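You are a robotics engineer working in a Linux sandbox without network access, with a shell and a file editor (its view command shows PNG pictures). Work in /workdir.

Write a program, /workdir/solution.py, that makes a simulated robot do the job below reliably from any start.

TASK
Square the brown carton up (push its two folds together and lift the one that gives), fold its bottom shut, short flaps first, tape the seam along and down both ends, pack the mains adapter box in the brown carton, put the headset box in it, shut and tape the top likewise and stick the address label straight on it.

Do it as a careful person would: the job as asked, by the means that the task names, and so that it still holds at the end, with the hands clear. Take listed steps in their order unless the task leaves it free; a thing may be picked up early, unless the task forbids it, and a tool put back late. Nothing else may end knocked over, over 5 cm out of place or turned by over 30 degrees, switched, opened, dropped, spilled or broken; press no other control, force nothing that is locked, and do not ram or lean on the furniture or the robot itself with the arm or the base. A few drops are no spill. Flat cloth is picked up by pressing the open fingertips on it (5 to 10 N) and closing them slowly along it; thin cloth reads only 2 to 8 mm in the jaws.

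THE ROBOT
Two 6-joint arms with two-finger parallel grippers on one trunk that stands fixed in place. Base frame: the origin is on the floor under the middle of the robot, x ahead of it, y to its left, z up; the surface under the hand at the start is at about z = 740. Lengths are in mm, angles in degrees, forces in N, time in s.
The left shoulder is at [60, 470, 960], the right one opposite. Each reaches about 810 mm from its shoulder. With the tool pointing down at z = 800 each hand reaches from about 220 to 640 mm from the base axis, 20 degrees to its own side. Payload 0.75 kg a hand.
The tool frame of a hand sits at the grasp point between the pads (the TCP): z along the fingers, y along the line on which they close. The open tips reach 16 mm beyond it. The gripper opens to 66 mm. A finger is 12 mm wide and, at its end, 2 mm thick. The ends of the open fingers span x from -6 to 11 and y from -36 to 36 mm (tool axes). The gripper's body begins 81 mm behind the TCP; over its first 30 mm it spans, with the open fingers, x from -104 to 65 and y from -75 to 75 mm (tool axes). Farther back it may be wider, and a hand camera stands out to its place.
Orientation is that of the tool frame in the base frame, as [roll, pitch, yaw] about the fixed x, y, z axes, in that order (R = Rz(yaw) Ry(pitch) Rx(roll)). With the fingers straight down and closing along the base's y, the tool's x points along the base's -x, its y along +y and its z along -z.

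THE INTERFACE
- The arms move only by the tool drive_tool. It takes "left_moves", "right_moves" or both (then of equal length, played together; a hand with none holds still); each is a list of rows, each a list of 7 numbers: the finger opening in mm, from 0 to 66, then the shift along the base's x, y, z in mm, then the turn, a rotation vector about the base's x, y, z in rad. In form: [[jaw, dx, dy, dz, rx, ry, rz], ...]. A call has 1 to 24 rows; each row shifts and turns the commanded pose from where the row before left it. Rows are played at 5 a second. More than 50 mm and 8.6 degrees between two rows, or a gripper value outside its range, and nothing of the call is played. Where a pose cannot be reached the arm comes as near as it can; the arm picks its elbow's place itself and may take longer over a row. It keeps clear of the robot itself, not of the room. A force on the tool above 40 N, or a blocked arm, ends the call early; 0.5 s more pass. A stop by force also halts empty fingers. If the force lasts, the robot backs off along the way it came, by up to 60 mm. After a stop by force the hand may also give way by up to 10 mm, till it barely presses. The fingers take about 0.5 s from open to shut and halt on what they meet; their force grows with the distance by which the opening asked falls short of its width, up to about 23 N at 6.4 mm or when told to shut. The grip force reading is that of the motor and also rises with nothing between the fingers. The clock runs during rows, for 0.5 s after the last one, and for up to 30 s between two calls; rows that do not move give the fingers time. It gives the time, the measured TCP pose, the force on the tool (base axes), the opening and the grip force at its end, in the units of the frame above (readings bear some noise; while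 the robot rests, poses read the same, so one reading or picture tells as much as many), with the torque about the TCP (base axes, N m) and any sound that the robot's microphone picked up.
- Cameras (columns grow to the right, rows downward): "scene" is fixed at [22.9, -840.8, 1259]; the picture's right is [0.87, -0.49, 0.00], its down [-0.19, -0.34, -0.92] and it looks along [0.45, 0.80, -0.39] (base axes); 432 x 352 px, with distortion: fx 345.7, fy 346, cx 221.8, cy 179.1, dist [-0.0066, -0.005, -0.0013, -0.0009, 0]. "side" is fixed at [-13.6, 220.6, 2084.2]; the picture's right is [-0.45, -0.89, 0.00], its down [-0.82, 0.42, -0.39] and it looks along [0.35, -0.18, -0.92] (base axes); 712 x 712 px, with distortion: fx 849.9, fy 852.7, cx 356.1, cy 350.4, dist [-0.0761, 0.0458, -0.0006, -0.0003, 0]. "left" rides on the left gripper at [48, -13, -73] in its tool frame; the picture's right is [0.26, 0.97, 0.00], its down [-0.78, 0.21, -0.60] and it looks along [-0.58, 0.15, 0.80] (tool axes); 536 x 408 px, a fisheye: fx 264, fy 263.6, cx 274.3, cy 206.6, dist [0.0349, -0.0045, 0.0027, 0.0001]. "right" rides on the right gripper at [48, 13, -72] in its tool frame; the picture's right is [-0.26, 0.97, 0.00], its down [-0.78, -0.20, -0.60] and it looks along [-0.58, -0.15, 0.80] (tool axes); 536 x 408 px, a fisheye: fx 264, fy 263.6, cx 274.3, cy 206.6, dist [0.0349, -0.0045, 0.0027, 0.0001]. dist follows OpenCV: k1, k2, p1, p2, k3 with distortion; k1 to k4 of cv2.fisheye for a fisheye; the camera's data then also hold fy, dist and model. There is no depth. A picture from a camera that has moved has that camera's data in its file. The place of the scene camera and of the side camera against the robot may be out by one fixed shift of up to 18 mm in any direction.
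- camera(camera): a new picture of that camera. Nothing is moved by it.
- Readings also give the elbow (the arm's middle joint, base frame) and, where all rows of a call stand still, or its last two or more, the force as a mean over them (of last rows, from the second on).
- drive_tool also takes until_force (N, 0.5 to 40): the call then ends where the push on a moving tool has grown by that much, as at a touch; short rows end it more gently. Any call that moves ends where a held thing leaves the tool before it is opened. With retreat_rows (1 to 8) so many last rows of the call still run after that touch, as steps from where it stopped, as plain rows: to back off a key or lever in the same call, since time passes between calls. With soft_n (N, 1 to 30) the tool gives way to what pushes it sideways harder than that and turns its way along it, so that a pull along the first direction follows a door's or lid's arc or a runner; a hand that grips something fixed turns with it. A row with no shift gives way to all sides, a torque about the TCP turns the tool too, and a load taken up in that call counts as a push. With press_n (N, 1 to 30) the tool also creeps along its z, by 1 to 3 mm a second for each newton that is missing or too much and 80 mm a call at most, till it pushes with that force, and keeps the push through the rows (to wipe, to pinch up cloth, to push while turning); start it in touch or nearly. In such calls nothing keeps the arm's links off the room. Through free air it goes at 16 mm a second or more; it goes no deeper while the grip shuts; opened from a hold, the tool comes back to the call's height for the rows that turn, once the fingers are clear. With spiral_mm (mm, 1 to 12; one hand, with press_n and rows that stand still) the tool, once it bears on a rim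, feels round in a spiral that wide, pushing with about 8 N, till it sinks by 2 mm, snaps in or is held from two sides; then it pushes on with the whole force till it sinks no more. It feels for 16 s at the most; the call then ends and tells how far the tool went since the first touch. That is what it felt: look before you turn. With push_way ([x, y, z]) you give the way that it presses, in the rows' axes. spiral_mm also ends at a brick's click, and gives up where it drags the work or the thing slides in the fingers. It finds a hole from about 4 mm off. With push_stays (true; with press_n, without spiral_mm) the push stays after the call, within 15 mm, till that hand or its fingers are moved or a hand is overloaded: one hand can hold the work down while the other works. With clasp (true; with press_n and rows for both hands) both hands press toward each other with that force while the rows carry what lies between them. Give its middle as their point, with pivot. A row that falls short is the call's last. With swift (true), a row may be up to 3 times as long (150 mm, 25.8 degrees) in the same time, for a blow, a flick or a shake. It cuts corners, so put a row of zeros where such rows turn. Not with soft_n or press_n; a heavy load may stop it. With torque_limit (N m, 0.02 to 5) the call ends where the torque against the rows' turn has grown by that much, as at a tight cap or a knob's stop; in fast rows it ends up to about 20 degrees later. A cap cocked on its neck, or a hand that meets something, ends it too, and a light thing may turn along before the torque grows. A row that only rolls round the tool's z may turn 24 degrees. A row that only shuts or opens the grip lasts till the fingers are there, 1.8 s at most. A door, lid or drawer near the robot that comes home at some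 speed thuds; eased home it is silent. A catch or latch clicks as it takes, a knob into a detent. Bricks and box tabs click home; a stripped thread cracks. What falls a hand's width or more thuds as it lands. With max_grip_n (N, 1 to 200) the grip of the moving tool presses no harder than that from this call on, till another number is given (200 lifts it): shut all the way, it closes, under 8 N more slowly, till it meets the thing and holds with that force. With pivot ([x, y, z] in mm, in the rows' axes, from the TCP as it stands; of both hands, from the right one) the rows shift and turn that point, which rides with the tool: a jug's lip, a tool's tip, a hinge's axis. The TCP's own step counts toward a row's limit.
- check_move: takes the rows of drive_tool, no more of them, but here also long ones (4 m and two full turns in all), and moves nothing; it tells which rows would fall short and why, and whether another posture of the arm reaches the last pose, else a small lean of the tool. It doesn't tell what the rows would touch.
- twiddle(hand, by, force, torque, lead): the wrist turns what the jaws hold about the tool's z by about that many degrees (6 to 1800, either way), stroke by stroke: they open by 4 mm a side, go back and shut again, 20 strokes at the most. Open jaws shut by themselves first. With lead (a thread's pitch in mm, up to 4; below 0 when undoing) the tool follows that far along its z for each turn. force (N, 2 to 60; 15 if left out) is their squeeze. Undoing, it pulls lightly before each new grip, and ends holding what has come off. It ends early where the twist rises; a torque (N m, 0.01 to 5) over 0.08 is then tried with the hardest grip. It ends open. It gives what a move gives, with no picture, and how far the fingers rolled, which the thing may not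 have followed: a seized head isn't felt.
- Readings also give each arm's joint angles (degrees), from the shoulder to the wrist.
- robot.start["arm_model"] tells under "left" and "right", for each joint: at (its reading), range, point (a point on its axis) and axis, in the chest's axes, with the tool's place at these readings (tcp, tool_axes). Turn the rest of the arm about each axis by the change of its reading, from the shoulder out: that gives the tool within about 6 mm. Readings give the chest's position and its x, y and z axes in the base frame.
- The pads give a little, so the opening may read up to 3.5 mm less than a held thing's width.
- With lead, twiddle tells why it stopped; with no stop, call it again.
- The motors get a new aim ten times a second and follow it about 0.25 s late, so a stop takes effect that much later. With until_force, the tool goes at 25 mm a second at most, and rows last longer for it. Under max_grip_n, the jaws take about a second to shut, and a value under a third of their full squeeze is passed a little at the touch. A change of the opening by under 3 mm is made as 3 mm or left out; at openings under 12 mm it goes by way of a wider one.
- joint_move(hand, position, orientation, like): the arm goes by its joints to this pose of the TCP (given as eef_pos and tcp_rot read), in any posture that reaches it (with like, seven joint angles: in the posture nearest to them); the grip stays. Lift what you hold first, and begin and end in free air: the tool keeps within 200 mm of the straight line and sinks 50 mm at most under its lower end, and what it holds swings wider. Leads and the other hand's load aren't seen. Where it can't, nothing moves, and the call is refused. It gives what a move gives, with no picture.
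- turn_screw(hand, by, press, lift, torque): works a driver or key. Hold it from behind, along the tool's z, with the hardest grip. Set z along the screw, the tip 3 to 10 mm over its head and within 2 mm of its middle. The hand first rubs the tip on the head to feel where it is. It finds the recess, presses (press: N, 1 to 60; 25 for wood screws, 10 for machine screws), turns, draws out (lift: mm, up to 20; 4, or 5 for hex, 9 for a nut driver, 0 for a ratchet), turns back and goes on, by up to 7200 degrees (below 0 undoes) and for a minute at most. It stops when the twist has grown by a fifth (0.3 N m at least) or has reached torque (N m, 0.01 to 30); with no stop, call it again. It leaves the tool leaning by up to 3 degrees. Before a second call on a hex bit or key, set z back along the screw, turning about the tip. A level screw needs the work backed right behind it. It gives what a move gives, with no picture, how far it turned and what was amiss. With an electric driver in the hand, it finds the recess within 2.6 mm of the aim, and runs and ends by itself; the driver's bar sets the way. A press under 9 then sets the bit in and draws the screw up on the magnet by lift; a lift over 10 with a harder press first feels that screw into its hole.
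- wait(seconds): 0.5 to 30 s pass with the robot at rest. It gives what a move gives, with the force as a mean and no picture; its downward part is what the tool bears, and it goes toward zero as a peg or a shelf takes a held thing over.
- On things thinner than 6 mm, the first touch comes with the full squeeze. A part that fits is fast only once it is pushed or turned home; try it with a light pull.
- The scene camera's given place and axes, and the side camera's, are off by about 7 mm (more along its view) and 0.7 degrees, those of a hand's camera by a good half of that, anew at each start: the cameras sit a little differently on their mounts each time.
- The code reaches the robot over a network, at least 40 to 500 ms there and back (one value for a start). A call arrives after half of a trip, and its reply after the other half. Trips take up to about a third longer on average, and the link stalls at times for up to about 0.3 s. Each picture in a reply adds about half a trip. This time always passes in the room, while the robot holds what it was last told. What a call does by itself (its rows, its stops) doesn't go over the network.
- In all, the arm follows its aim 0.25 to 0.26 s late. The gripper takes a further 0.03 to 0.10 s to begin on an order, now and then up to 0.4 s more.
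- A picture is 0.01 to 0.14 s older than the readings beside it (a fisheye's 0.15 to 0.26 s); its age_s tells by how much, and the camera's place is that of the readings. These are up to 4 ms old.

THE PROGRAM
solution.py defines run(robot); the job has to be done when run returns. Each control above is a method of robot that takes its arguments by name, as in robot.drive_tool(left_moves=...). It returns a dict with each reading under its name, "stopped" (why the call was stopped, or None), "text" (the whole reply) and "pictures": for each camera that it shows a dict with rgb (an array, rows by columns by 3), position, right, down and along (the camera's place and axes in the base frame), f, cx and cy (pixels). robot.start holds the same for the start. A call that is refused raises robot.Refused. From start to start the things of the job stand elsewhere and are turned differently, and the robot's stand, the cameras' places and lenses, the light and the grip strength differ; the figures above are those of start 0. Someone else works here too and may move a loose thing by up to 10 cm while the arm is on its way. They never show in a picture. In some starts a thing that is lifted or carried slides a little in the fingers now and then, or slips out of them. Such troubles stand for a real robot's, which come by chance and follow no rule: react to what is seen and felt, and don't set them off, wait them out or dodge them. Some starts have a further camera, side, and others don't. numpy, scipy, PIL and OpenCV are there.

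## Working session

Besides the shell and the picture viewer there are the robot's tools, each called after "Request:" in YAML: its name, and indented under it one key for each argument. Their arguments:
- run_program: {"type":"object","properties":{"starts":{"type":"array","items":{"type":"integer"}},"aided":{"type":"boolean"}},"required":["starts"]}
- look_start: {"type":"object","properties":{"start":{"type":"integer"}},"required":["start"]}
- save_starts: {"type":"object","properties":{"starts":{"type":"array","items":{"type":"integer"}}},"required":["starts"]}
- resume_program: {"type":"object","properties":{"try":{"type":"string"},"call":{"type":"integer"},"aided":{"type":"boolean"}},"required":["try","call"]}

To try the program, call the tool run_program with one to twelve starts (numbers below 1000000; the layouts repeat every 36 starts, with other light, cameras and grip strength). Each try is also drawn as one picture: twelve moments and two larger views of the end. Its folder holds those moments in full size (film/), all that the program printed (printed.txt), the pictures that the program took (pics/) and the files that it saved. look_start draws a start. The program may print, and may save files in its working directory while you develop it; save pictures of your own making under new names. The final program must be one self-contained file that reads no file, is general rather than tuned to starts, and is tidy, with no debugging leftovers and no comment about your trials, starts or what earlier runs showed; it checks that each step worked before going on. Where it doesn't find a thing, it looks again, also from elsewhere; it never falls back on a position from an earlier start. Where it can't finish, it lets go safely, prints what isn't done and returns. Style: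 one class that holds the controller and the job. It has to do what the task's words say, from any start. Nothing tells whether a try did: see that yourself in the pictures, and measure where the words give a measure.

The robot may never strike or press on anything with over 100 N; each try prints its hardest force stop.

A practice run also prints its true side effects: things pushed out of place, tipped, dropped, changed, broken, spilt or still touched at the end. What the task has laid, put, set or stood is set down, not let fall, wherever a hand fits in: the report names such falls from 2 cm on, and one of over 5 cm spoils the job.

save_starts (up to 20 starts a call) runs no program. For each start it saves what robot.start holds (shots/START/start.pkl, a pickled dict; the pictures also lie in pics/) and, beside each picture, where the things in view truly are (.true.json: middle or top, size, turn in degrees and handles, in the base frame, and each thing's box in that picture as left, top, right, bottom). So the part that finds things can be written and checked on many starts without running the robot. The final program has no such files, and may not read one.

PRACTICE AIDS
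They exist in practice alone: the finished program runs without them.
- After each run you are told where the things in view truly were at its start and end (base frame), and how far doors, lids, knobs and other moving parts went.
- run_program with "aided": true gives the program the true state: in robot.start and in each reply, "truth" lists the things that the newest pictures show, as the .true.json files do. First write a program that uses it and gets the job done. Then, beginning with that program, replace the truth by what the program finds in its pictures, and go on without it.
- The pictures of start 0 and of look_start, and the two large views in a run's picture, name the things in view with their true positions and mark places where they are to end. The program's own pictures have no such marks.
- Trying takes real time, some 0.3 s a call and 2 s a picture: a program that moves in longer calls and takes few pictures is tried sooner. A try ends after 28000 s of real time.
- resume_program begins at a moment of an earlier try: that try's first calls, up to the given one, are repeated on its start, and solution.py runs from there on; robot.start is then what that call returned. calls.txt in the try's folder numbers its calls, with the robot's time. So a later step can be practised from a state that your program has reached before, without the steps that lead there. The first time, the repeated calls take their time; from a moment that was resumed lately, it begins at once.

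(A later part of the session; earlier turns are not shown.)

```bash
cd /workdir && cp src/main_108.py solution.py; for s in 346 274 344 288 296; do echo "== $s"; grep -vE "calib|opening|plan |ck |find (tape|addr)" runs/108_start$s/log.txt | sed 's/  */ /g' | cut -c1-170 | tail -22; done
```

```text
== 346
 28 find mains adapter box [349.3 104.1 -27. ] err [-0.2 0.4 -0.5] (119, 0.93)
 28 find headset box [456.1 -21.3 67.5] err [0.4 1.1 0. ] (57, 0.23)
 52 find mains adapter box [350.2 105.3 -26.7] err [ 0.6 1.6 -0.2] (63, 0.94)
 62 . take_box [ 417. -296.2 -74.5] z746 tilt 0 
 62 park mains adapter box [460. 200. -91.]
 76 find headset box [457.9 -22. 67.2] err [ 2.3 0.4 -0.3] (57, 0.95)
 86 . take_box [ 417. -296.2 -74.5] z746 tilt 0 
 86 park headset box [560. 220. -91.]
 96 find mains adapter box [460.6 203.7 -91.2] err [3. 1.1 0.3] (59, 1.0)
 96 stage mains adapter box [460.6 203.7 -91.2 0. 21. ] 0
 117 find mains adapter box [459. 225.3 -91.3] err [ 3.6 -1.4 -89.8] (6, 0.13)
 120 find mains adapter box [459.4 225.5 -91.8] err [ 4. -1.1 89.7] (26, 0.67)
 120 TIP [456.0, 223.0, 790.0] [459.4 225.5 -91.8]
 134 tipped to [461.7 300.5 88.2] 0
 143 find mains adapter box [461.7 293.5 88.9] err [ 4.8 -1.2 0.4] (40, 0.74)
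 153 . take_box [ 417. -296.2 -74.5] z746 tilt 0 
 153 TAKEN mains adapter box 52.4 0
 153 end cpu 20 MB 193
== 274
 28 find mains adapter box [349.9 103.5 -26.1] err [-0.2 -0.7 0.5] (27, 0.23)
 28 find headset box [456.5 -20.6 67.6] err [0.5 1.4 0.2] (60, 0.27)
 52 find mains adapter box [349.3 104.9 -26.8] err [-0.8 0.6 -0.2] (61, 0.98)
 62 . take_box [ 417.2 -295.7 -74.6] z746 tilt 0 
 62 park mains adapter box [280. 200. 85.]
 81 find headset box [457.9 -21.6 67.2] err [ 1.8 0.4 -0.2] (57, 0.98)
 91 . take_box [ 417.2 -295.7 -74.6] z746 tilt 0 
 91 park headset box [500. 200. -69.]
 102 find mains adapter box [281.2 203.9 85.7] err [1.8 2.2 0.3] (56, 1.0)
 102 stage mains adapter box [281.2 203.9 85.7 0. 21. ] 0.0
 130 find mains adapter box [282.9 177.3 84.7] err [ 2.4 -0.5 89.3] (24, 0.62)
 133 find mains adapter box [283. 178.6 85. ] err [ 2.5 0.9 89.5] (20, 0.42)
 133 TIP [280.0, 175.0, 790.0] [283. 178.6 85. ]
 148 tipped to [289.6 253.4 85. ] 0
 156 find mains adapter box [288.8 246. 84.9] err [ 2.8 0.2 -0.5] (44, 0.72)
 166 . take_box [ 417.2 -295.7 -74.6] z746 tilt 0 
 166 TAKEN mains adapter box 52.2 0
 166 end cpu 20 MB 195
== 344
 25 find mains adapter box [238.1 173. -98.6] err [-0.1 2.5 0.6] (46, 0.9)
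 25 find headset box [338.9 127.7 -31.1] err [ 0.9 2.6 -0.8] (51, 0.38)
 40 find headset box [338.2 125. -30.8] err [ 0.2 -0.2 -0.6] (56, 1.0)
 50 . take_box [ 361.2 -209.5 -86.2] z746 tilt 0 
 50 park headset box [340. 300. -47.]
 58 find headset box [340.7 302.1 -46.9] err [ 1. 0.9 -0.7] (48, 0.96)
 58 no stage there is no way within the arms' reach
 63 find headset box [341.5 301.8 -47. ] err [ 1.8 0.6 -0.8] (53, 1.0)
 73 . take_box [ 361.2 -209.5 -86.2] z746 tilt 0 
 73 TAKEN headset box 49.9 0
 73 end cpu 11 MB 193
== 288
 25 find mains adapter box [306. 115.3 -89.1] err [ 0.6 0.5 -0.3] (98, 0.97)
 25 find headset box [402.1 240.5 -27.6] err [ 1.2 0.4 -0.9] (102, 0.9)
 42 find mains adapter box [306.4 115. -89.3] err [ 1. 0.3 -0.5] (61, 1.0)
 52 . take_box [ 472.9 -136.1 -87.8] z746 tilt 0 
 52 park mains adapter box [300. 300. -3.]
 62 find mains adapter box [303.1 301.2 -2.1] err [ 1.4 -0.5 -0.3] (61, 0.94)
 62 no stage there is no way within the arms' reach
 68 find mains adapter box [303.2 301. -2.1] err [ 1.5 -0.7 -0.3] (58, 0.77)
 78 . take_box [ 472.9 -136.1 -87.8] z746 tilt 0 
 78 TAKEN mains adapter box 52.0 0
 78 end cpu 12 MB 195
== 296
 29 find mains adapter box [259.5 135.1 -74.4] err [-2.4 -0.4 0.4] (154, 0.92)
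 29 find headset box [457.9 124.9 27.8] err [-0.9 1.2 0.7] (79, 0.43)
 44 find mains adapter box [258.8 133.4 -74.5] err [-3.2 -2.1 0.3] (58, 0.91)
 54 . take_box [ 309.9 -146.2 -88.8] z746 tilt 0 
 54 park mains adapter box [260. 300. -69.]
 66 find headset box [456.6 125.4 27.9] err [-2.2 1.8 0.7] (59, 1.0)
 66 stage headset box [456.6 125.4 27.9 0. 21. ] 5.152520901523829
 87 find headset box [431.9 123.3 27.9] err [ -3.9 2.3 -89.3] (61, 1.0)
 90 find headset box [430.5 122. 27.2] err [ -5.2 1. -89.9] (41, 1.0)
 90 TIP [429.0, 123.0, 782.0] [430.5 122. 27.2]
 99 tipped to [497.2 156.3 27.2] 0
 107 find headset box [488. 152.8 29.9] err [-2.2 1.5 0.7] (60, 0.97)
 117 . take_box [ 309.9 -146.2 -88.8] z746 tilt 0 
 117 TAKEN headset box 50.6 0
 117 end cpu 10 MB 193
```

```bash
cd /workdir && cmp solution.py src/main_108.py && python3 -m py_compile solution.py && diff src/main_107.py solution.py | grep -c '^[<>]'
```

```text
47
```

Request:
run_program:
  starts: [360,365,368,371,375,377,379,380,382,386,392,395]
  aided: false

```text
start 360: the program ran to its end; ended at 945 s after 410 calls; force stops 0; side effects: none; picture: runs/109_start360/film.png
truly, at the start (base frame, mm): mains adapter box middle [308.0, 115.0, 758.0], turned 91.0 degrees; brown carton inside top [427.0, -64.0, 818.0], turned -88.0 degrees; headset box middle [404.0, 240.0, 756.0], turned 153.0 degrees; address label middle [583.0, 140.0, 815.0], turned -76.0 degrees; brown carton left bottom flap middle [385.0, -30.0, 748.0], turned to 0.0 degrees (shut 90.0, open 0.0); brown carton front bottom flap middle [383.0, -65.0, 742.0], turned to 0.0 degrees (shut 90.0, open 0.0); brown carton back bottom flap middle [389.0, -215.0, 751.0], turned to 0.0 degrees (shut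 90.0, open 0.0); brown carton left wall middle [470.0, -27.0, 748.0], turned to 2.0 degrees (shut 90.0, open 0.0); brown carton right bottom flap middle [394.0, -250.0, 744.0], turned to -0.0 degrees (shut 90.0, open 0.0); label feeder middle [608.0, 146.0, 777.0], turned -76.0 degrees; brown carton back wall middle [478.0, -211.0, 751.0], turned to 178.0 degrees (shut 90.0, open 0.0); brown carton right wall middle [479.0, -247.0, 744.0], turned to 2.0 degrees (shut 90.0, open 0.0); brown carton left top flap middle [555.0, -23.0, 748.0], turned to 0.0 degrees (shut 90.0, open 0.0); brown carton front top flap middle [560.0, -58.0, 742.0], turned to 0.0 degrees (shut 90.0, open 0.0)
truly, at the end (base frame, mm): brown carton middle [422.0, -45.0, 792.0], turned -43.0 degrees; mains adapter box middle [399.0, -130.0, 765.0], turned 136.0 degrees; brown carton inside top [370.0, -101.0, 748.0], turned -43.0 degrees; headset box middle [323.0, -58.0, 763.0], turned 137.0 degrees; address label middle [355.0, -124.0, 845.0], turned -133.0 degrees; brown carton back top flap middle [340.0, -126.0, 843.0], turned to 90.2 degrees (shut 90.0, open 0.0); brown carton right top flap middle [422.0, -149.0, 839.0], turned to 89.9 degrees (shut 90.0, open 0.0); brown carton back wall middle [314.0, -154.0, 792.0], turned to 88.5 degrees (shut 90.0, open 0.0); brown carton front top flap middle [396.0, -73.0, 843.0], turned to 90.2 degrees (shut 90.0, open 0.0); brown carton right wall middle [449.0, -176.0, 792.0], turned to 91.5 degrees (shut 90.0, open 0.0); brown carton left top flap middle [314.0, -50.0, 839.0], turned to 89.9 degrees (shut 90.0, open 0.0); brown carton back bottom flap middle [340.0, -126.0, 742.0], turned to 90.0 degrees (shut 90.0, open 0.0); brown carton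 right bottom flap middle [422.0, -149.0, 745.0], turned to 89.7 degrees (shut 90.0, open 0.0); brown carton left wall middle [287.0, -23.0, 792.0], turned to 91.5 degrees (shut 90.0, open 0.0); brown carton left bottom flap middle [314.0, -50.0, 745.0], turned to 89.7 degrees (shut 90.0, open 0.0); brown carton front bottom flap middle [396.0, -73.0, 742.0], turned to 90.0 degrees (shut 90.0, open 0.0)
truly, parts that move: brown carton left bottom flap turns from 90 (shut) to 0 (open) degrees: 0 at the start, -0.4 to 100.9 on the way, 89.7 at the end; brown carton front bottom flap turns from 90 (shut) to 0 (open) degrees: 0 at the start, -14.7 to 90.3 on the way, 90 at the end; brown carton back bottom flap turns from 90 (shut) to 0 (open) degrees: 0 at the start, -0.5 to 90.3 on the way, 90 at the end; brown carton left wall turns from 90 (shut) to 0 (open) degrees: 2 at the start, 2 to 135 on the way, 91.5 at the end; brown carton right bottom flap turns from 90 (shut) to 0 (open) degrees: -0 at the start, -0 to 104.4 on the way, 89.7 at the end; brown carton back wall turns from 90 (shut) to 0 (open) degrees: 178 at the start, 45 to 178 on the way, 88.5 at the end; brown carton right wall turns from 90 (shut) to 0 (open) degrees: 2 at the start, 2 to 135 on the way, 91.5 at the end; brown carton left top flap turns from 90 (shut) to 0 (open) degrees: 0 at the start, -0.5 to 103 on the way, 89.9 at the end
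The job is done.

start 365: the program ran to its end; ended at 923 s after 409 calls; force stops 0; side effects: none; picture: runs/109_start365/film.png
truly, at the start (base frame, mm): brown carton middle [431.0, 9.0, 742.0], turned -100.0 degrees; mains adapter box middle [254.0, 137.0, 758.0], turned 49.0 degrees; brown carton inside top [387.0, 17.0, 818.0], turned -100.0 degrees; headset box middle [270.0, 258.0, 756.0], turned 178.0 degrees; address label middle [538.0, 208.0, 815.0], turned -76.0 degrees; label feeder middle [563.0, 214.0, 777.0], turned -76.0 degrees; brown carton back bottom flap middle [318.0, -123.0, 751.0], turned to 0.0 degrees (shut 90.0, open 0.0); brown carton back wall middle [406.0, -138.0, 751.0], turned to 178.0 degrees (shut 90.0, open 0.0); brown carton front bottom flap middle [343.0, 24.0, 742.0], turned to 0.0 degrees (shut 90.0, open 0.0); brown carton left bottom flap middle [353.0, 58.0, 748.0], turned to 0.0 degrees (shut 90.0, open 0.0); brown carton left wall middle [437.0, 44.0, 748.0], turned to 2.0 degrees (shut 90.0, open 0.0); brown carton back top flap middle [493.0, -153.0, 751.0], turned to 0.0 degrees (shut 90.0, open 0.0); brown carton front top flap middle [519.0, -6.0, 742.0], turned to 0.0 degrees (shut 90.0, open 0.0); brown carton left top flap middle [521.0, 30.0, 748.0], turned to 0.0 degrees (shut 90.0, open 0.0); leaflet middle [735.0, -126.0, 873.0], turned -89.0 degrees; blue tape gun middle [400.0, -438.0, 769.0], turned 33.0 degrees
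truly, at the end (base frame, mm): brown carton middle [417.0, -33.0, 792.0], turned -41.0 degrees; mains adapter box middle [400.0, -123.0, 765.0], turned 140.0 degrees; brown carton inside top [367.0, -91.0, 748.0], turned -41.0 degrees; headset box middle [318.0, -51.0, 763.0], turned 140.0 degrees; address label middle [348.0, -112.0, 845.0], turned -131.0 degrees; brown carton back top flap middle [338.0, -117.0, 843.0], turned to 90.2 degrees (shut 90.0, open 0.0); brown carton right top flap middle [422.0, -137.0, 839.0], turned to 89.9 degrees (shut 90.0, open 0.0); brown carton back wall middle [313.0, -146.0, 792.0], turned to 88.0 degrees (shut 90.0, open 0.0); brown carton front top flap middle [392.0, -62.0, 843.0], turned to 90.2 degrees (shut 90.0, open 0.0); brown carton right wall middle [449.0, -163.0, 792.0], turned to 92.0 degrees (shut 90.0, open 0.0); brown carton left top flap middle [308.0, -42.0, 839.0], turned to 89.9 degrees (shut 90.0, open 0.0); blue tape gun middle [400.0, -439.0, 769.0], turned 32.0 degrees; brown carton back bottom flap middle [338.0, -117.0, 742.0], turned to 90.0 degrees (shut 90.0, open 0.0); brown carton left wall middle [281.0, -16.0, 792.0], turned to 92.0 degrees (shut 90.0, open 0.0); label feeder middle [563.0, 214.0, 777.0], turned -76.0 degrees; brown carton front bottom flap middle [392.0, -62.0, 742.0], turned to 90.0 degrees (shut 90.0, open 0.0)
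truly, parts that move: brown carton back bottom flap turns from 90 (shut) to 0 (open) degrees: 0 at the start, -0.5 to 90.4 on the way, 90 at the end; brown carton back wall turns from 90 (shut) to 0 (open) degrees: 178 at the start, 45 to 178 on the way, 88 at the end; brown carton front bottom flap turns from 90 (shut) to 0 (open) degrees: 0 at the start, -7.7 to 90.3 on the way, 90 at the end; brown carton left bottom flap turns from 90 (shut) to 0 (open) degrees: 0 at the start, -0.5 to 100 on the way, 89.7 at the end; brown carton left wall turns from 90 (shut) to 0 (open) degrees: 2 at the start, 2 to 135 on the way, 92 at the end; brown carton back top flap turns from 90 (shut) to 0 (open) degrees: 0 at the start, -18.9 to 90.3 on the way, 90.2 at the end; brown carton front top flap turns from 90 (shut) to 0 (open) degrees: 0 at the start, -10.2 to 90.4 on the way, 90.2 at the end; brown carton left top flap turns from 90 (shut) to 0 (open) degrees: 0 at the start, -0.5 to 102.5 on the way, 89.9 at the end
The job is done.

start 368: the program ran to its end; ended at 905 s after 398 calls; force stops 0; side effects: none; picture: runs/109_start368/film.png
truly, at the start (base frame, mm): brown carton middle [305.0, -71.0, 742.0], turned -88.0 degrees; mains adapter box middle [255.0, 135.0, 758.0], turned 106.0 degrees; brown carton inside top [261.0, -72.0, 818.0], turned -88.0 degrees; headset box middle [452.0, 126.0, 756.0], turned 28.0 degrees; address label middle [389.0, 295.0, 815.0], turned -79.0 degrees; label feeder middle [414.0, 300.0, 777.0], turned -79.0 degrees; brown carton left wall middle [304.0, -36.0, 748.0], turned to 2.0 degrees (shut 90.0, open 0.0); brown carton left bottom flap middle [219.0, -38.0, 748.0], turned to 0.0 degrees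 (shut 90.0, open 0.0); brown carton front bottom flap middle [216.0, -73.0, 742.0], turned to 0.0 degrees (shut 90.0, open 0.0); brown carton left top flap middle [389.0, -34.0, 748.0], turned to 0.0 degrees (shut 90.0, open 0.0); brown carton back wall middle [309.0, -221.0, 751.0], turned to 178.0 degrees (shut 90.0, open 0.0); brown carton front top flap middle [394.0, -69.0, 742.0], turned to 0.0 degrees (shut 90.0, open 0.0); brown carton back bottom flap middle [220.0, -223.0, 751.0], turned to 0.0 degrees (shut 90.0, open 0.0); brown carton back top flap middle [398.0, -218.0, 751.0], turned to 0.0 degrees (shut 90.0, open 0.0); leaflet middle [669.0, -32.0, 873.0], turned -74.0 degrees
truly, at the end (base frame, mm): brown carton middle [422.0, -44.0, 792.0], turned -44.0 degrees; mains adapter box middle [399.0, -129.0, 765.0], turned 136.0 degrees; brown carton inside top [369.0, -100.0, 748.0], turned -44.0 degrees; headset box middle [324.0, -58.0, 763.0], turned -42.0 degrees; address label middle [349.0, -121.0, 845.0], turned -134.0 degrees; brown carton back top flap middle [339.0, -124.0, 843.0], turned to 90.2 degrees (shut 90.0, open 0.0); brown carton right top flap middle [421.0, -148.0, 839.0], turned to 89.9 degrees (shut 90.0, open 0.0); brown carton back wall middle [312.0, -152.0, 792.0], turned to 88.1 degrees (shut 90.0, open 0.0); label feeder middle [414.0, 300.0, 777.0], turned -79.0 degrees; brown carton front top flap middle [396.0, -72.0, 843.0], turned to 90.2 degrees (shut 90.0, open 0.0); brown carton right wall middle [448.0, -175.0, 792.0], turned to 91.9 degrees (shut 90.0, open 0.0); brown carton left top flap middle [313.0, -48.0, 839.0], turned to 89.9 degrees (shut 90.0, open 0.0); brown carton back bottom flap middle [339.0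, -124.0, 742.0], turned to 90.0 degrees (shut 90.0, open 0.0); brown carton left wall middle [286.0, -21.0, 792.0], turned to 91.9 degrees (shut 90.0, open 0.0); brown carton front bottom flap middle [396.0, -72.0, 742.0], turned to 90.0 degrees (shut 90.0, open 0.0); brown carton left bottom flap middle [313.0, -48.0, 745.0], turned to 89.7 degrees (shut 90.0, open 0.0)
truly, parts that move: brown carton left wall turns from 90 (shut) to 0 (open) degrees: 2 at the start, 2 to 135 on the way, 91.9 at the end; brown carton left bottom flap turns from 90 (shut) to 0 (open) degrees: 0 at the start, -0.3 to 102.4 on the way, 89.7 at the end; brown carton front bottom flap turns from 90 (shut) to 0 (open) degrees: 0 at the start, -19 to 90.3 on the way, 90 at the end; brown carton left top flap turns from 90 (shut) to 0 (open) degrees: 0 at the start, 0 to 104.5 on the way, 89.9 at the end; brown carton back wall turns from 90 (shut) to 0 (open) degrees: 178 at the start, 45 to 178 on the way, 88.1 at the end; brown carton front top flap turns from 90 (shut) to 0 (open) degrees: 0 at the start, -10.2 to 90.3 on the way, 90.2 at the end; brown carton back bottom flap turns from 90 (shut) to 0 (open) degrees: 0 at the start, 0 to 90.3 on the way, 90 at the end; brown carton back top flap turns from 90 (shut) to 0 (open) degrees: 0 at the start, -21.8 to 90.3 on the way, 90.2 at the end
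The job is done.

start 371: the program ran to its end; ended at 864 s after 438 calls; force stops 0; side effects: none; picture: runs/109_start371/film.png
truly, at the start (base frame, mm): brown carton middle [458.0, -62.0, 742.0], turned -104.0 degrees; mains adapter box middle [365.0, 193.0, 758.0], turned -94.0 degrees; brown carton inside top [415.0, -51.0, 818.0], turned -104.0 degrees; headset box middle [477.0, 166.0, 756.0], turned 45.0 degrees; address label middle [617.0, 112.0, 815.0], turned -123.0 degrees; brown carton back bottom flap middle [335.0, -185.0, 751.0], turned to 0.0 degrees (shut 90.0, open 0.0); brown carton front bottom flap middle [372.0, -40.0, 742.0], turned to 0.0 degrees (shut 90.0, open 0.0); brown carton left bottom flap middle [385.0, -7.0, 748.0], turned to 0.0 degrees (shut 90.0, open 0.0); brown carton right bottom flap middle [330.0, -220.0, 744.0], turned to -0.0 degrees (shut 90.0, open 0.0); brown carton back wall middle [421.0, -207.0, 751.0], turned to 178.0 degrees (shut 90.0, open 0.0); brown carton left wall middle [467.0, -28.0, 748.0], turned to 2.0 degrees (shut 90.0, open 0.0); brown carton back top flap middle [507.0, -229.0, 751.0], turned to 0.0 degrees (shut 90.0, open 0.0); brown carton left top flap middle [549.0, -49.0, 748.0], turned to 0.0 degrees (shut 90.0, open 0.0); brown carton front top flap middle [544.0, -84.0, 742.0], turned to 0.0 degrees (shut 90.0, open 0.0); label feeder middle [639.0, 97.0, 777.0], turned -123.0 degrees
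truly, at the end (base frame, mm): brown carton middle [469.0, -42.0, 792.0], turned -43.0 degrees; mains adapter box middle [446.0, -129.0, 765.0], turned -44.0 degrees; brown carton inside top [417.0, -99.0, 748.0], turned -43.0 degrees; headset box middle [370.0, -57.0, 763.0], turned -41.0 degrees; address label middle [390.0, -115.0, 845.0], turned -133.0 degrees; brown carton back top flap middle [387.0, -124.0, 843.0], turned to 90.2 degrees (shut 90.0, open 0.0); brown carton back wall middle [362.0, -152.0, 792.0], turned to 88.3 degrees (shut 90.0, open 0.0); brown carton right top flap middle [470.0, -146.0, 839.0], turned to 89.9 degrees (shut 90.0, open 0.0); brown carton left top flap middle [360.0, -48.0, 839.0], turned to 89.9 degrees (shut 90.0, open 0.0); brown carton front top flap middle [443.0, -70.0, 843.0], turned to 90.2 degrees (shut 90.0, open 0.0); brown carton right wall middle [497.0, -173.0, 792.0], turned to 91.7 degrees (shut 90.0, open 0.0); brown carton back bottom flap middle [387.0, -124.0, 742.0], turned to 90.0 degrees (shut 90.0, open 0.0); brown carton left wall middle [333.0, -22.0, 792.0], turned to 91.7 degrees (shut 90.0, open 0.0); brown carton left bottom flap middle [360.0, -48.0, 745.0], turned to 89.7 degrees (shut 90.0, open 0.0); brown carton front bottom flap middle [443.0, -70.0, 742.0], turned to 90.0 degrees (shut 90.0, open 0.0)
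truly, parts that move: brown carton back bottom flap turns from 90 (shut) to 0 (open) degrees: 0 at the start, 0 to 90.3 on the way, 90 at the end; brown carton front bottom flap turns from 90 (shut) to 0 (open) degrees: 0 at the start, -9 to 90.3 on the way, 90 at the end; brown carton left bottom flap turns from 90 (shut) to 0 (open) degrees: 0 at the start, -0.2 to 103.4 on the way, 89.7 at the end; brown carton right bottom flap turns from 90 (shut) to 0 (open) degrees: -0 at the start, -0.2 to 104.3 on the way, 89.7 at the end; brown carton back wall turns from 90 (shut) to 0 (open) degrees: 178 at the start, 50.8 to 178 on the way, 88.3 at the end; brown carton left wall turns from 90 (shut) to 0 (open) degrees: 2 at the start, 2 to 129.2 on the way, 91.7 at the end; brown carton back top flap turns from 90 (shut) to 0 (open) degrees: 0 at the start, -18.5 to 90.3 on the way, 90.2 at the end; brown carton left top flap turns from 90 (shut) to 0 (open) degrees: 0 at the start, 0 to 108.3 on the way, 89.9 at the end
The job is done.

start 375: the program ran to its end; ended at 978 s after 448 calls; force stops 0; side effects: none; picture: runs/109_start375/film.png
truly, at the start (base frame, mm): brown carton middle [351.0, -134.0, 742.0], turned -69.0 degrees; mains adapter box middle [376.0, 217.0, 758.0], turned -15.0 degrees; brown carton inside top [309.0, -149.0, 818.0], turned -69.0 degrees; headset box middle [350.0, 107.0, 756.0], turned -146.0 degrees; address label middle [551.0, 114.0, 815.0], turned -60.0 degrees; brown carton left wall middle [339.0, -101.0, 748.0], turned to 2.0 degrees (shut 90.0, open 0.0); brown carton left bottom flap middle [259.0, -131.0, 748.0], turned to 0.0 degrees (shut 90.0, open 0.0); brown carton front bottom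 flap middle [268.0, -165.0, 742.0], turned to 0.0 degrees (shut 90.0, open 0.0); brown carton left top flap middle [418.0, -71.0, 748.0], turned to 0.0 degrees (shut 90.0, open 0.0); brown carton front top flap middle [434.0, -102.0, 742.0], turned to 0.0 degrees (shut 90.0, open 0.0); brown carton back wall middle [404.0, -274.0, 751.0], turned to 178.0 degrees (shut 90.0, open 0.0); brown carton back bottom flap middle [321.0, -305.0, 751.0], turned to 0.0 degrees (shut 90.0, open 0.0); brown carton back top flap middle [487.0, -242.0, 751.0], turned to 0.0 degrees (shut 90.0, open 0.0); brown carton right wall middle [417.0, -307.0, 744.0], turned to 2.0 degrees (shut 90.0, open 0.0); brown carton right bottom flap middle [337.0, -337.0, 744.0], turned to -0.0 degrees (shut 90.0, open 0.0); brown carton right top flap middle [496.0, -276.0, 744.0], turned to -0.0 degrees (shut 90.0, open 0.0)
truly, at the end (base frame, mm): brown carton middle [429.0, -139.0, 792.0], turned -44.0 degrees; mains adapter box middle [406.0, -223.0, 765.0], turned -50.0 degrees; brown carton inside top [376.0, -194.0, 748.0], turned -44.0 degrees; headset box middle [331.0, -142.0, 763.0], turned 135.0 degrees; address label middle [355.0, -216.0, 845.0], turned -134.0 degrees; brown carton back top flap middle [347.0, -220.0, 843.0], turned to 90.2 degrees (shut 90.0, open 0.0); brown carton right top flap middle [428.0, -244.0, 839.0], turned to 89.9 degrees (shut 90.0, open 0.0); brown carton left top flap middle [322.0, -142.0, 839.0], turned to 89.9 degrees (shut 90.0, open 0.0); brown carton back wall middle [321.0, -247.0, 792.0], turned to 89.3 degrees (shut 90.0, open 0.0); brown carton front top flap middle [403.0, -166.0, 843.0], turned to 90.2 degrees (shut 90.0, open 0.0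); brown carton right wall middle [455.0, -271.0, 792.0], turned to 90.7 degrees (shut 90.0, open 0.0); brown carton left wall middle [295.0, -115.0, 792.0], turned to 90.7 degrees (shut 90.0, open 0.0); brown carton back bottom flap middle [347.0, -220.0, 742.0], turned to 90.0 degrees (shut 90.0, open 0.0); brown carton left bottom flap middle [322.0, -142.0, 745.0], turned to 89.7 degrees (shut 90.0, open 0.0); brown carton front bottom flap middle [403.0, -166.0, 742.0], turned to 90.0 degrees (shut 90.0, open 0.0); blue tape gun middle [518.0, -493.0, 769.0], turned 20.0 degrees
truly, parts that move: brown carton left wall turns from 90 (shut) to 0 (open) degrees: 2 at the start, 2 to 135 on the way, 90.7 at the end; brown carton left bottom flap turns from 90 (shut) to 0 (open) degrees: 0 at the start, -0.2 to 101.4 on the way, 89.7 at the end; brown carton front bottom flap turns from 90 (shut) to 0 (open) degrees: 0 at the start, -16.8 to 90.3 on the way, 90 at the end; brown carton left top flap turns from 90 (shut) to 0 (open) degrees: 0 at the start, -0.7 to 103.6 on the way, 89.9 at the end; brown carton front top flap turns from 90 (shut) to 0 (open) degrees: 0 at the start, -10.6 to 90.3 on the way, 90.2 at the end; brown carton back wall turns from 90 (shut) to 0 (open) degrees: 178 at the start, 45 to 178 on the way, 89.3 at the end; brown carton back bottom flap turns from 90 (shut) to 0 (open) degrees: 0 at the start, -0.2 to 90.3 on the way, 90 at the end; brown carton back top flap turns from 90 (shut) to 0 (open) degrees: 0 at the start, -26.4 to 90.3 on the way, 90.2 at the end
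The job is done.

start 377: the program ran to its end; ended at 902 s after 408 calls; force stops 0; side effects: none; picture: runs/109_start377/film.png
truly, at the start (base frame, mm): brown carton middle [366.0, 0.0, 742.0], turned -90.0 degrees; mains adapter box middle [370.0, 208.0, 758.0], turned -178.0 degrees; brown carton inside top [321.0, 0.0, 818.0], turned -90.0 degrees; headset box middle [370.0, 327.0, 756.0], turned 116.0 degrees; address label middle [481.0, 255.0, 815.0], turned -90.0 degrees; brown carton left wall middle [366.0, 35.0, 748.0], turned to 2.0 degrees (shut 90.0, open 0.0); brown carton front bottom flap middle [277.0, 0.0, 742.0], turned to 0.0 degrees (shut 90.0, open 0.0); brown carton left bottom flap middle [281.0, 35.0, 748.0], turned to 0.0 degrees (shut 90.0, open 0.0); brown carton back wall middle [366.0, -150.0, 751.0], turned to 178.0 degrees (shut 90.0, open 0.0); brown carton front top flap middle [455.0, 0.0, 742.0], turned to 0.0 degrees (shut 90.0, open 0.0); brown carton left top flap middle [451.0, 35.0, 748.0], turned to 0.0 degrees (shut 90.0, open 0.0); brown carton back bottom flap middle [277.0, -150.0, 751.0], turned to 0.0 degrees (shut 90.0, open 0.0); brown carton back top flap middle [455.0, -150.0, 751.0], turned to 0.0 degrees (shut 90.0, open 0.0); label feeder middle [507.0, 255.0, 777.0], turned -90.0 degrees; leaflet middle [755.0, -75.0, 873.0], turned -90.0 degrees; blue tape gun middle [400.0, -411.0, 769.0], turned 10.0 degrees
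truly, at the end (base frame, mm): brown carton middle [430.0, -32.0, 792.0], turned -39.0 degrees; mains adapter box middle [413.0, -117.0, 765.0], turned 139.0 degrees; headset box middle [335.0, -53.0, 763.0], turned -37.0 degrees; address label middle [362.0, -116.0, 845.0], turned -130.0 degrees; brown carton back top flap middle [353.0, -118.0, 843.0], turned to 90.2 degrees (shut 90.0, open 0.0); brown carton right top flap middle [437.0, -136.0, 839.0], turned to 89.9 degrees (shut 90.0, open 0.0); brown carton back wall middle [329.0, -148.0, 792.0], turned to 88.4 degrees (shut 90.0, open 0.0); blue tape gun middle [400.0, -411.0, 769.0], turned 16.0 degrees; brown carton front top flap middle [406.0, -61.0, 843.0], turned to 90.2 degrees (shut 90.0, open 0.0); brown carton left top flap middle [322.0, -44.0, 839.0], turned to 89.9 degrees (shut 90.0, open 0.0); brown carton right wall middle [466.0, -161.0, 792.0], turned to 91.6 degrees (shut 90.0, open 0.0); label feeder middle [507.0, 255.0, 777.0], turned -90.0 degrees; brown carton back bottom flap middle [353.0, -118.0, 742.0], turned to 90.0 degrees (shut 90.0, open 0.0); brown carton left wall middle [293.0, -19.0, 792.0], turned to 91.6 degrees (shut 90.0, open 0.0); brown carton left bottom flap middle [322.0, -44.0, 745.0], turned to 89.7 degrees (shut 90.0, open 0.0); brown carton front bottom flap middle [406.0, -61.0, 742.0], turned to 90.0 degrees (shut 90.0, open 0.0)
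truly, parts that move: brown carton left wall turns from 90 (shut) to 0 (open) degrees: 2 at the start, 2 to 122.8 on the way, 91.6 at the end; brown carton front bottom flap turns from 90 (shut) to 0 (open) degrees: 0 at the start, -10.4 to 90.3 on the way, 90 at the end; brown carton left bottom flap turns from 90 (shut) to 0 (open) degrees: 0 at the start, -0.1 to 101.5 on the way, 89.7 at the end; brown carton back wall turns from 90 (shut) to 0 (open) degrees: 178 at the start, 57.2 to 178 on the way, 88.4 at the end; brown carton front top flap turns from 90 (shut) to 0 (open) degrees: 0 at the start, -10.8 to 90.3 on the way, 90.2 at the end; brown carton left top flap turns from 90 (shut) to 0 (open) degrees: 0 at the start, 0 to 106.7 on the way, 89.9 at the end; brown carton back bottom flap turns from 90 (shut) to 0 (open) degrees: 0 at the start, -0.1 to 90.3 on the way, 90 at the end; brown carton back top flap turns from 90 (shut) to 0 (open) degrees: 0 at the start, -15.7 to 90.3 on the way, 90.2 at the end
The job is done.

start 379: the program ran to its end; ended at 846 s after 402 calls; force stops 0; side effects: none; picture: runs/109_start379/film.png
truly, at the start (base frame, mm): brown carton middle [366.0, -126.0, 742.0], turned -68.0 degrees; mains adapter box middle [405.0, 94.0, 758.0], turned -174.0 degrees; brown carton inside top [325.0, -143.0, 818.0], turned -68.0 degrees; headset box middle [366.0, 239.0, 756.0], turned 146.0 degrees; address label middle [599.0, 155.0, 815.0], turned -129.0 degrees; brown carton left bottom flap middle [274.0, -125.0, 748.0], turned to 0.0 degrees (shut 90.0, open 0.0); brown carton front bottom flap middle [284.0, -159.0, 742.0], turned to 0.0 degrees (shut 90.0, open 0.0); brown carton left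 wall middle [353.0, -94.0, 748.0], turned to 2.0 degrees (shut 90.0, open 0.0); brown carton back bottom flap middle [339.0, -298.0, 751.0], turned to 0.0 degrees (shut 90.0, open 0.0); label feeder middle [620.0, 139.0, 777.0], turned -129.0 degrees; brown carton back wall middle [422.0, -266.0, 751.0], turned to 178.0 degrees (shut 90.0, open 0.0); brown carton left top flap middle [432.0, -62.0, 748.0], turned to 0.0 degrees (shut 90.0, open 0.0); brown carton right bottom flap middle [356.0, -330.0, 744.0], turned to -0.0 degrees (shut 90.0, open 0.0); brown carton front top flap middle [449.0, -93.0, 742.0], turned to 0.0 degrees (shut 90.0, open 0.0); brown carton right wall middle [435.0, -298.0, 744.0], turned to 2.0 degrees (shut 90.0, open 0.0); brown carton back top flap middle [504.0, -233.0, 751.0], turned to 0.0 degrees (shut 90.0, open 0.0)
truly, at the end (base frame, mm): brown carton middle [436.0, -44.0, 792.0], turned -43.0 degrees; mains adapter box middle [417.0, -131.0, 765.0], turned 137.0 degrees; brown carton inside top [383.0, -100.0, 748.0], turned -43.0 degrees; headset box middle [338.0, -59.0, 763.0], turned 138.0 degrees; address label middle [365.0, -120.0, 845.0], turned -133.0 degrees; brown carton back top flap middle [354.0, -125.0, 843.0], turned to 90.2 degrees (shut 90.0, open 0.0); brown carton right top flap middle [436.0, -148.0, 839.0], turned to 89.9 degrees (shut 90.0, open 0.0); brown carton back wall middle [328.0, -153.0, 792.0], turned to 88.5 degrees (shut 90.0, open 0.0); brown carton front top flap middle [409.0, -72.0, 843.0], turned to 90.2 degrees (shut 90.0, open 0.0); brown carton left top flap middle [327.0, -49.0, 839.0], turned to 89.9 degrees (shut 90.0, open 0.0); brown carton right wall middle [463.0, -175.0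, 792.0], turned to 91.5 degrees (shut 90.0, open 0.0); brown carton back bottom flap middle [354.0, -125.0, 742.0], turned to 90.0 degrees (shut 90.0, open 0.0); brown carton left wall middle [300.0, -22.0, 792.0], turned to 91.5 degrees (shut 90.0, open 0.0); blue tape gun middle [481.0, -455.0, 769.0], turned -8.0 degrees; brown carton left bottom flap middle [327.0, -49.0, 745.0], turned to 89.7 degrees (shut 90.0, open 0.0); brown carton front bottom flap middle [409.0, -72.0, 742.0], turned to 90.0 degrees (shut 90.0, open 0.0)
truly, parts that move: brown carton left bottom flap turns from 90 (shut) to 0 (open) degrees: 0 at the start, -0.1 to 103.9 on the way, 89.7 at the end; brown carton front bottom flap turns from 90 (shut) to 0 (open) degrees: 0 at the start, -14.9 to 90.3 on the way, 90 at the end; brown carton left wall turns from 90 (shut) to 0 (open) degrees: 2 at the start, 2 to 135 on the way, 91.5 at the end; brown carton back bottom flap turns from 90 (shut) to 0 (open) degrees: 0 at the start, 0 to 90.3 on the way, 90 at the end; brown carton back wall turns from 90 (shut) to 0 (open) degrees: 178 at the start, 45 to 178 on the way, 88.5 at the end; brown carton left top flap turns from 90 (shut) to 0 (open) degrees: 0 at the start, 0 to 105.9 on the way, 89.9 at the end; brown carton right bottom flap turns from 90 (shut) to 0 (open) degrees: -0 at the start, -0.1 to 104.7 on the way, 89.7 at the end; brown carton front top flap turns from 90 (shut) to 0 (open) degrees: 0 at the start, -10.5 to 90.3 on the way, 90.2 at the end
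The job is done.

start 380: the program ran to its end; ended at 896 s after 419 calls; force stops 0; side effects: none; picture: runs/109_start380/film.png
truly, at the start (base frame, mm): brown carton middle [362.0, -131.0, 742.0], turned -86.0 degrees; mains adapter box middle [243.0, 174.0, 758.0], turned 81.0 degrees; brown carton inside top [318.0, -134.0, 818.0], turned -86.0 degrees; headset box middle [343.0, 129.0, 756.0], turned -30.0 degrees; address label middle [538.0, 139.0, 815.0], turned -72.0 degrees; brown carton back wall middle [373.0, -280.0, 751.0], turned to 178.0 degrees (shut 90.0, open 0.0); brown carton left wall middle [360.0, -96.0, 748.0], turned to 2.0 degrees (shut 90.0, open 0.0); brown carton back top flap middle [462.0, -274.0, 751.0], turned to 0.0 degrees (shut 90.0, open 0.0); brown carton back bottom flap middle [285.0, -287.0, 751.0], turned to 0.0 degrees (shut 90.0, open 0.0); brown carton front top flap middle [451.0, -124.0, 742.0], turned to 0.0 degrees (shut 90.0, open 0.0); brown carton front bottom flap middle [274.0, -137.0, 742.0], turned to 0.0 degrees (shut 90.0, open 0.0); brown carton left top flap middle [445.0, -89.0, 748.0], turned to 0.0 degrees (shut 90.0, open 0.0); brown carton left bottom flap middle [275.0, -102.0, 748.0], turned to 0.0 degrees (shut 90.0, open 0.0); blue tape gun middle [463.0, -501.0, 769.0], turned 15.0 degrees; leaflet middle [728.0, -162.0, 873.0], turned -86.0 degrees; label feeder middle [563.0, 147.0, 777.0], turned -72.0 degrees
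truly, at the end (base frame, mm): brown carton middle [444.0, -52.0, 792.0], turned -43.0 degrees; mains adapter box middle [424.0, -135.0, 765.0], turned 136.0 degrees; brown carton inside top [392.0, -108.0, 748.0], turned -43.0 degrees; headset box middle [347.0, -61.0, 763.0], turned -42.0 degrees; address label middle [353.0, -111.0, 845.0], turned -133.0 degrees; brown carton back top flap middle [362.0, -133.0, 843.0], turned to 90.2 degrees (shut 90.0, open 0.0); brown carton right top flap middle [445.0, -156.0, 839.0], turned to 89.9 degrees (shut 90.0, open 0.0); brown carton back wall middle [336.0, -161.0, 792.0], turned to 88.4 degrees (shut 90.0, open 0.0); brown carton front top flap middle [418.0, -80.0, 843.0], turned to 90.2 degrees (shut 90.0, open 0.0); brown carton left top flap middle [336.0, -57.0, 839.0], turned to 89.9 degrees (shut 90.0, open 0.0); brown carton right wall middle [472.0, -183.0, 792.0], turned to 91.6 degrees (shut 90.0, open 0.0); brown carton back bottom flap middle [362.0, -133.0, 742.0], turned to 90.0 degrees (shut 90.0, open 0.0); brown carton left wall middle [309.0, -30.0, 792.0], turned to 91.6 degrees (shut 90.0, open 0.0); brown carton left bottom flap middle [336.0, -57.0, 745.0], turned to 89.7 degrees (shut 90.0, open 0.0); blue tape gun middle [466.0, -505.0, 769.0], turned 14.0 degrees; brown carton front bottom flap middle [418.0, -80.0, 742.0], turned to 90.0 degrees (shut 90.0, open 0.0)
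truly, parts that move: brown carton back wall turns from 90 (shut) to 0 (open) degrees: 178 at the start, 50.9 to 178 on the way, 88.4 at the end; brown carton left wall turns from 90 (shut) to 0 (open) degrees: 2 at the start, 2 to 129.1 on the way, 91.6 at the end; brown carton back top flap turns from 90 (shut) to 0 (open) degrees: 0 at the start, -20.9 to 90.3 on the way, 90.2 at the end; brown carton back bottom flap turns from 90 (shut) to 0 (open) degrees: 0 at the start, 0 to 90.3 on the way, 90 at the end; brown carton front top flap turns from 90 (shut) to 0 (open) degrees: 0 at the start, -10.4 to 90.3 on the way, 90.2 at the end; brown carton front bottom flap turns from 90 (shut) to 0 (open) degrees: 0 at the start, -10.1 to 90.3 on the way, 90 at the end; brown carton left top flap turns from 90 (shut) to 0 (open) degrees: 0 at the start, 0 to 106.2 on the way, 89.9 at the end; brown carton left bottom flap turns from 90 (shut) to 0 (open) degrees: 0 at the start, -1 to 101.8 on the way, 89.7 at the end
The job is done.

start 382: the program ran to its end; ended at 904 s after 444 calls; force stops 0; side effects: none; picture: runs/109_start382/film.png
truly, at the start (base frame, mm): brown carton middle [394.0, -227.0, 742.0], turned -75.0 degrees; mains adapter box middle [349.0, 101.0, 758.0], turned 153.0 degrees; brown carton inside top [351.0, -238.0, 818.0], turned -75.0 degrees; headset box middle [454.0, -26.0, 756.0], turned -113.0 degrees; address label middle [570.0, 36.0, 815.0], turned -80.0 degrees; brown carton back wall middle [432.0, -372.0, 751.0], turned to 178.0 degrees (shut 90.0, open 0.0); brown carton back top flap middle [518.0, -349.0, 751.0], turned to 0.0 degrees (shut 90.0, open 0.0); brown carton right wall middle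 [442.0, -406.0, 744.0], turned to 2.0 degrees (shut 90.0, open 0.0); brown carton back bottom flap middle [347.0, -395.0, 751.0], turned to 0.0 degrees (shut 90.0, open 0.0); brown carton right bottom flap middle [359.0, -427.0, 744.0], turned to -0.0 degrees (shut 90.0, open 0.0); brown carton left wall middle [384.0, -193.0, 748.0], turned to 2.0 degrees (shut 90.0, open 0.0); brown carton front top flap middle [479.0, -204.0, 742.0], turned to 0.0 degrees (shut 90.0, open 0.0); brown carton front bottom flap middle [308.0, -250.0, 742.0], turned to 0.0 degrees (shut 90.0, open 0.0); brown carton left top flap middle [467.0, -171.0, 748.0], turned to 0.0 degrees (shut 90.0, open 0.0); brown carton left bottom flap middle [302.0, -215.0, 748.0], turned to 0.0 degrees (shut 90.0, open 0.0); blue tape gun middle [492.0, -560.0, 769.0], turned 24.0 degrees
truly, at the end (base frame, mm): brown carton middle [408.0, -151.0, 792.0], turned -43.0 degrees; mains adapter box middle [387.0, -236.0, 765.0], turned 136.0 degrees; brown carton inside top [355.0, -207.0, 748.0], turned -43.0 degrees; headset box middle [310.0, -162.0, 763.0], turned -42.0 degrees; address label middle [337.0, -230.0, 845.0], turned -133.0 degrees; brown carton back top flap middle [326.0, -232.0, 843.0], turned to 90.2 degrees (shut 90.0, open 0.0); brown carton right top flap middle [408.0, -255.0, 839.0], turned to 89.9 degrees (shut 90.0, open 0.0); brown carton front top flap middle [382.0, -179.0, 843.0], turned to 90.2 degrees (shut 90.0, open 0.0); brown carton left top flap middle [299.0, -156.0, 839.0], turned to 89.9 degrees (shut 90.0, open 0.0); brown carton back wall middle [299.0, -260.0, 792.0], turned to 88.3 degrees (shut 90.0, open 0.0); brown carton right wall middle [435.0,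 -282.0, 792.0], turned to 91.7 degrees (shut 90.0, open 0.0); brown carton left wall middle [272.0, -129.0, 792.0], turned to 91.7 degrees (shut 90.0, open 0.0); brown carton back bottom flap middle [326.0, -232.0, 742.0], turned to 90.0 degrees (shut 90.0, open 0.0); brown carton left bottom flap middle [299.0, -156.0, 745.0], turned to 89.7 degrees (shut 90.0, open 0.0); brown carton front bottom flap middle [382.0, -179.0, 742.0], turned to 90.0 degrees (shut 90.0, open 0.0); blue tape gun middle [487.0, -564.0, 769.0], turned 23.0 degrees
truly, parts that move: brown carton back wall turns from 90 (shut) to 0 (open) degrees: 178 at the start, 45 to 178 on the way, 88.3 at the end; brown carton back top flap turns from 90 (shut) to 0 (open) degrees: 0 at the start, -20.8 to 90.3 on the way, 90.2 at the end; brown carton right wall turns from 90 (shut) to 0 (open) degrees: 2 at the start, 2 to 135 on the way, 91.7 at the end; brown carton back bottom flap turns from 90 (shut) to 0 (open) degrees: 0 at the start, -0.4 to 90.3 on the way, 90 at the end; brown carton right bottom flap turns from 90 (shut) to 0 (open) degrees: -0 at the start, -0 to 105.3 on the way, 89.7 at the end; brown carton left wall turns from 90 (shut) to 0 (open) degrees: 2 at the start, 2 to 135 on the way, 91.7 at the end; brown carton front top flap turns from 90 (shut) to 0 (open) degrees: 0 at the start, -10.3 to 90.3 on the way, 90.2 at the end; brown carton front bottom flap turns from 90 (shut) to 0 (open) degrees: 0 at the start, -11.8 to 90.3 on the way, 90 at the end
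The job is done.

start 386: the program ran to its end; ended at 1007 s after 502 calls; force stops 0; side effects: none; picture: runs/109_start386/film.png
truly, at the start (base frame, mm): brown carton middle [436.0, -56.0, 742.0], turned -97.0 degrees; mains adapter box middle [345.0, 187.0, 758.0], turned 34.0 degrees; brown carton inside top [392.0, -51.0, 818.0], turned -97.0 degrees; headset box middle [481.0, 133.0, 756.0], turned 69.0 degrees; address label middle [615.0, 171.0, 815.0], turned -81.0 degrees; brown carton front bottom flap middle [348.0, -46.0, 742.0], turned to 0.0 degrees (shut 90.0, open 0.0); brown carton left bottom flap middle [356.0, -12.0, 748.0], turned to 0.0 degrees (shut 90.0, open 0.0); brown carton back bottom flap middle [330.0, -195.0, 751.0], turned to 0.0 degrees (shut 90.0, open 0.0); brown carton left wall middle [440.0, -22.0, 748.0], turned to 2.0 degrees (shut 90.0, open 0.0); brown carton back wall middle [418.0, -205.0, 751.0], turned to 178.0 degrees (shut 90.0, open 0.0); label feeder middle [640.0, 175.0, 777.0], turned -81.0 degrees; brown carton left top flap middle [524.0, -32.0, 748.0], turned to 0.0 degrees (shut 90.0, open 0.0); brown carton front top flap middle [524.0, -67.0, 742.0], turned to 0.0 degrees (shut 90.0, open 0.0); brown carton back top flap middle [506.0, -216.0, 751.0], turned to 0.0 degrees (shut 90.0, open 0.0)
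truly, at the end (base frame, mm): brown carton middle [461.0, -37.0, 792.0], turned -40.0 degrees; mains adapter box middle [446.0, -119.0, 765.0], turned -40.0 degrees; brown carton inside top [412.0, -96.0, 748.0], turned -40.0 degrees; headset box middle [363.0, -55.0, 763.0], turned 142.0 degrees; address label middle [392.0, -117.0, 845.0], turned -130.0 degrees; brown carton back top flap middle [384.0, -123.0, 843.0], turned to 90.2 degrees (shut 90.0, open 0.0); brown carton back wall middle [359.0, -152.0, 792.0], turned to 88.6 degrees (shut 90.0, open 0.0); brown carton right top flap middle [467.0, -142.0, 839.0], turned to 89.9 degrees (shut 90.0, open 0.0); brown carton left top flap middle [353.0, -48.0, 839.0], turned to 89.9 degrees (shut 90.0, open 0.0); brown carton front top flap middle [437.0, -67.0, 843.0], turned to 90.2 degrees (shut 90.0, open 0.0); brown carton right wall middle [496.0, -167.0, 792.0], turned to 91.4 degrees (shut 90.0, open 0.0); brown carton back bottom flap middle [384.0, -123.0, 742.0], turned to 90.0 degrees (shut 90.0, open 0.0); brown carton left wall middle [325.0, -23.0, 792.0], turned to 91.4 degrees (shut 90.0, open 0.0); blue tape gun middle [540.0, -405.0, 769.0], turned 28.0 degrees; brown carton left bottom flap middle [353.0, -48.0, 745.0], turned to 89.7 degrees (shut 90.0, open 0.0); brown carton front bottom flap middle [437.0, -67.0, 742.0], turned to 90.0 degrees (shut 90.0, open 0.0)
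truly, parts that move: brown carton front bottom flap turns from 90 (shut) to 0 (open) degrees: 0 at the start, -16.2 to 90.3 on the way, 90 at the end; brown carton left bottom flap turns from 90 (shut) to 0 (open) degrees: 0 at the start, -0.1 to 101.5 on the way, 89.7 at the end; brown carton back bottom flap turns from 90 (shut) to 0 (open) degrees: 0 at the start, -0.1 to 90.3 on the way, 90 at the end; brown carton left wall turns from 90 (shut) to 0 (open) degrees: 2 at the start, 2 to 135 on the way, 91.4 at the end; brown carton back wall turns from 90 (shut) to 0 (open) degrees: 178 at the start, 45 to 178 on the way, 88.6 at the end; brown carton left top flap turns from 90 (shut) to 0 (open) degrees: 0 at the start, -1 to 104.9 on the way, 89.9 at the end; brown carton front top flap turns from 90 (shut) to 0 (open) degrees: 0 at the start, -10.1 to 90.3 on the way, 90.2 at the end; brown carton back top flap turns from 90 (shut) to 0 (open) degrees: 0 at the start, -22.4 to 90.3 on the way, 90.2 at the end
Could not shut and tape the bottom: a long flap is jammed.
Could not shut and tape the top: the tape does not run along the seam and down both ends.
The job is done.

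start 392: the program ran to its end; ended at 849 s after 411 calls; force stops 0; side effects: none; picture: runs/109_start392/film.png
truly, at the start (base frame, mm): brown carton middle [475.0, -34.0, 742.0], turned -136.0 degrees; mains adapter box middle [359.0, 309.0, 758.0], turned 146.0 degrees; brown carton inside top [444.0, -2.0, 818.0], turned -136.0 degrees; headset box middle [400.0, 183.0, 756.0], turned 143.0 degrees; address label middle [521.0, 241.0, 815.0], turned -74.0 degrees; brown carton back bottom flap middle [306.0, -74.0, 751.0], turned to 0.0 degrees (shut 90.0, open 0.0); brown carton back wall middle [368.0, -138.0, 751.0], turned to 178.0 degrees (shut 90.0, open 0.0); brown carton right bottom flap middle [283.0, -102.0, 744.0], turned to -0.0 degrees (shut 90.0, open 0.0); brown carton front bottom flap middle [413.0, 30.0, 742.0], turned to 0.0 degrees (shut 90.0, open 0.0); brown carton back top flap middle [430.0, -202.0, 751.0], turned to 0.0 degrees (shut 90.0, open 0.0); brown carton left bottom flap middle [441.0, 52.0, 748.0], turned to 0.0 degrees (shut 90.0, open 0.0); brown carton left wall middle [501.0, -9.0, 748.0], turned to 2.0 degrees (shut 90.0, open 0.0); brown carton front top flap middle [537.0, -97.0, 742.0], turned to 0.0 degrees (shut 90.0, open 0.0); brown carton left top flap middle [560.0, -70.0, 748.0], turned to 0.0 degrees (shut 90.0, open 0.0); label feeder middle [546.0, 248.0, 777.0], turned -74.0 degrees; blue tape gun middle [516.0, -366.0, 769.0], turned 8.0 degrees
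truly, at the end (base frame, mm): brown carton middle [440.0, -14.0, 792.0], turned -38.0 degrees; mains adapter box middle [425.0, -99.0, 765.0], turned 142.0 degrees; brown carton inside top [392.0, -75.0, 748.0], turned -38.0 degrees; headset box middle [338.0, -35.0, 763.0], turned 146.0 degrees; address label middle [372.0, -95.0, 845.0], turned -129.0 degrees; brown carton back top flap middle [364.0, -102.0, 843.0], turned to 90.2 degrees (shut 90.0, open 0.0); brown carton back wall middle [340.0, -132.0, 792.0], turned to 88.1 degrees (shut 90.0, open 0.0); brown carton right top flap middle [449.0, -118.0, 839.0], turned to 89.9 degrees (shut 90.0, open 0.0); brown carton left top flap middle [331.0, -28.0, 839.0], turned to 89.9 degrees (shut 90.0, open 0.0); brown carton front top flap middle [416.0, -44.0, 843.0], turned to 90.2 degrees (shut 90.0, open 0.0); brown carton right wall middle [478.0, -143.0, 792.0], turned to 91.9 degrees (shut 90.0, open 0.0); label feeder middle [546.0, 248.0, 777.0], turned -74.0 degrees; brown carton back bottom flap middle [364.0, -102.0, 742.0], turned to 90.0 degrees (shut 90.0, open 0.0); blue tape gun middle [516.0, -374.0, 769.0], turned 5.0 degrees; brown carton left wall middle [302.0, -4.0, 792.0], turned to 91.9 degrees (shut 90.0, open 0.0); brown carton left bottom flap middle [331.0, -28.0, 745.0], turned to 89.7 degrees (shut 90.0, open 0.0)
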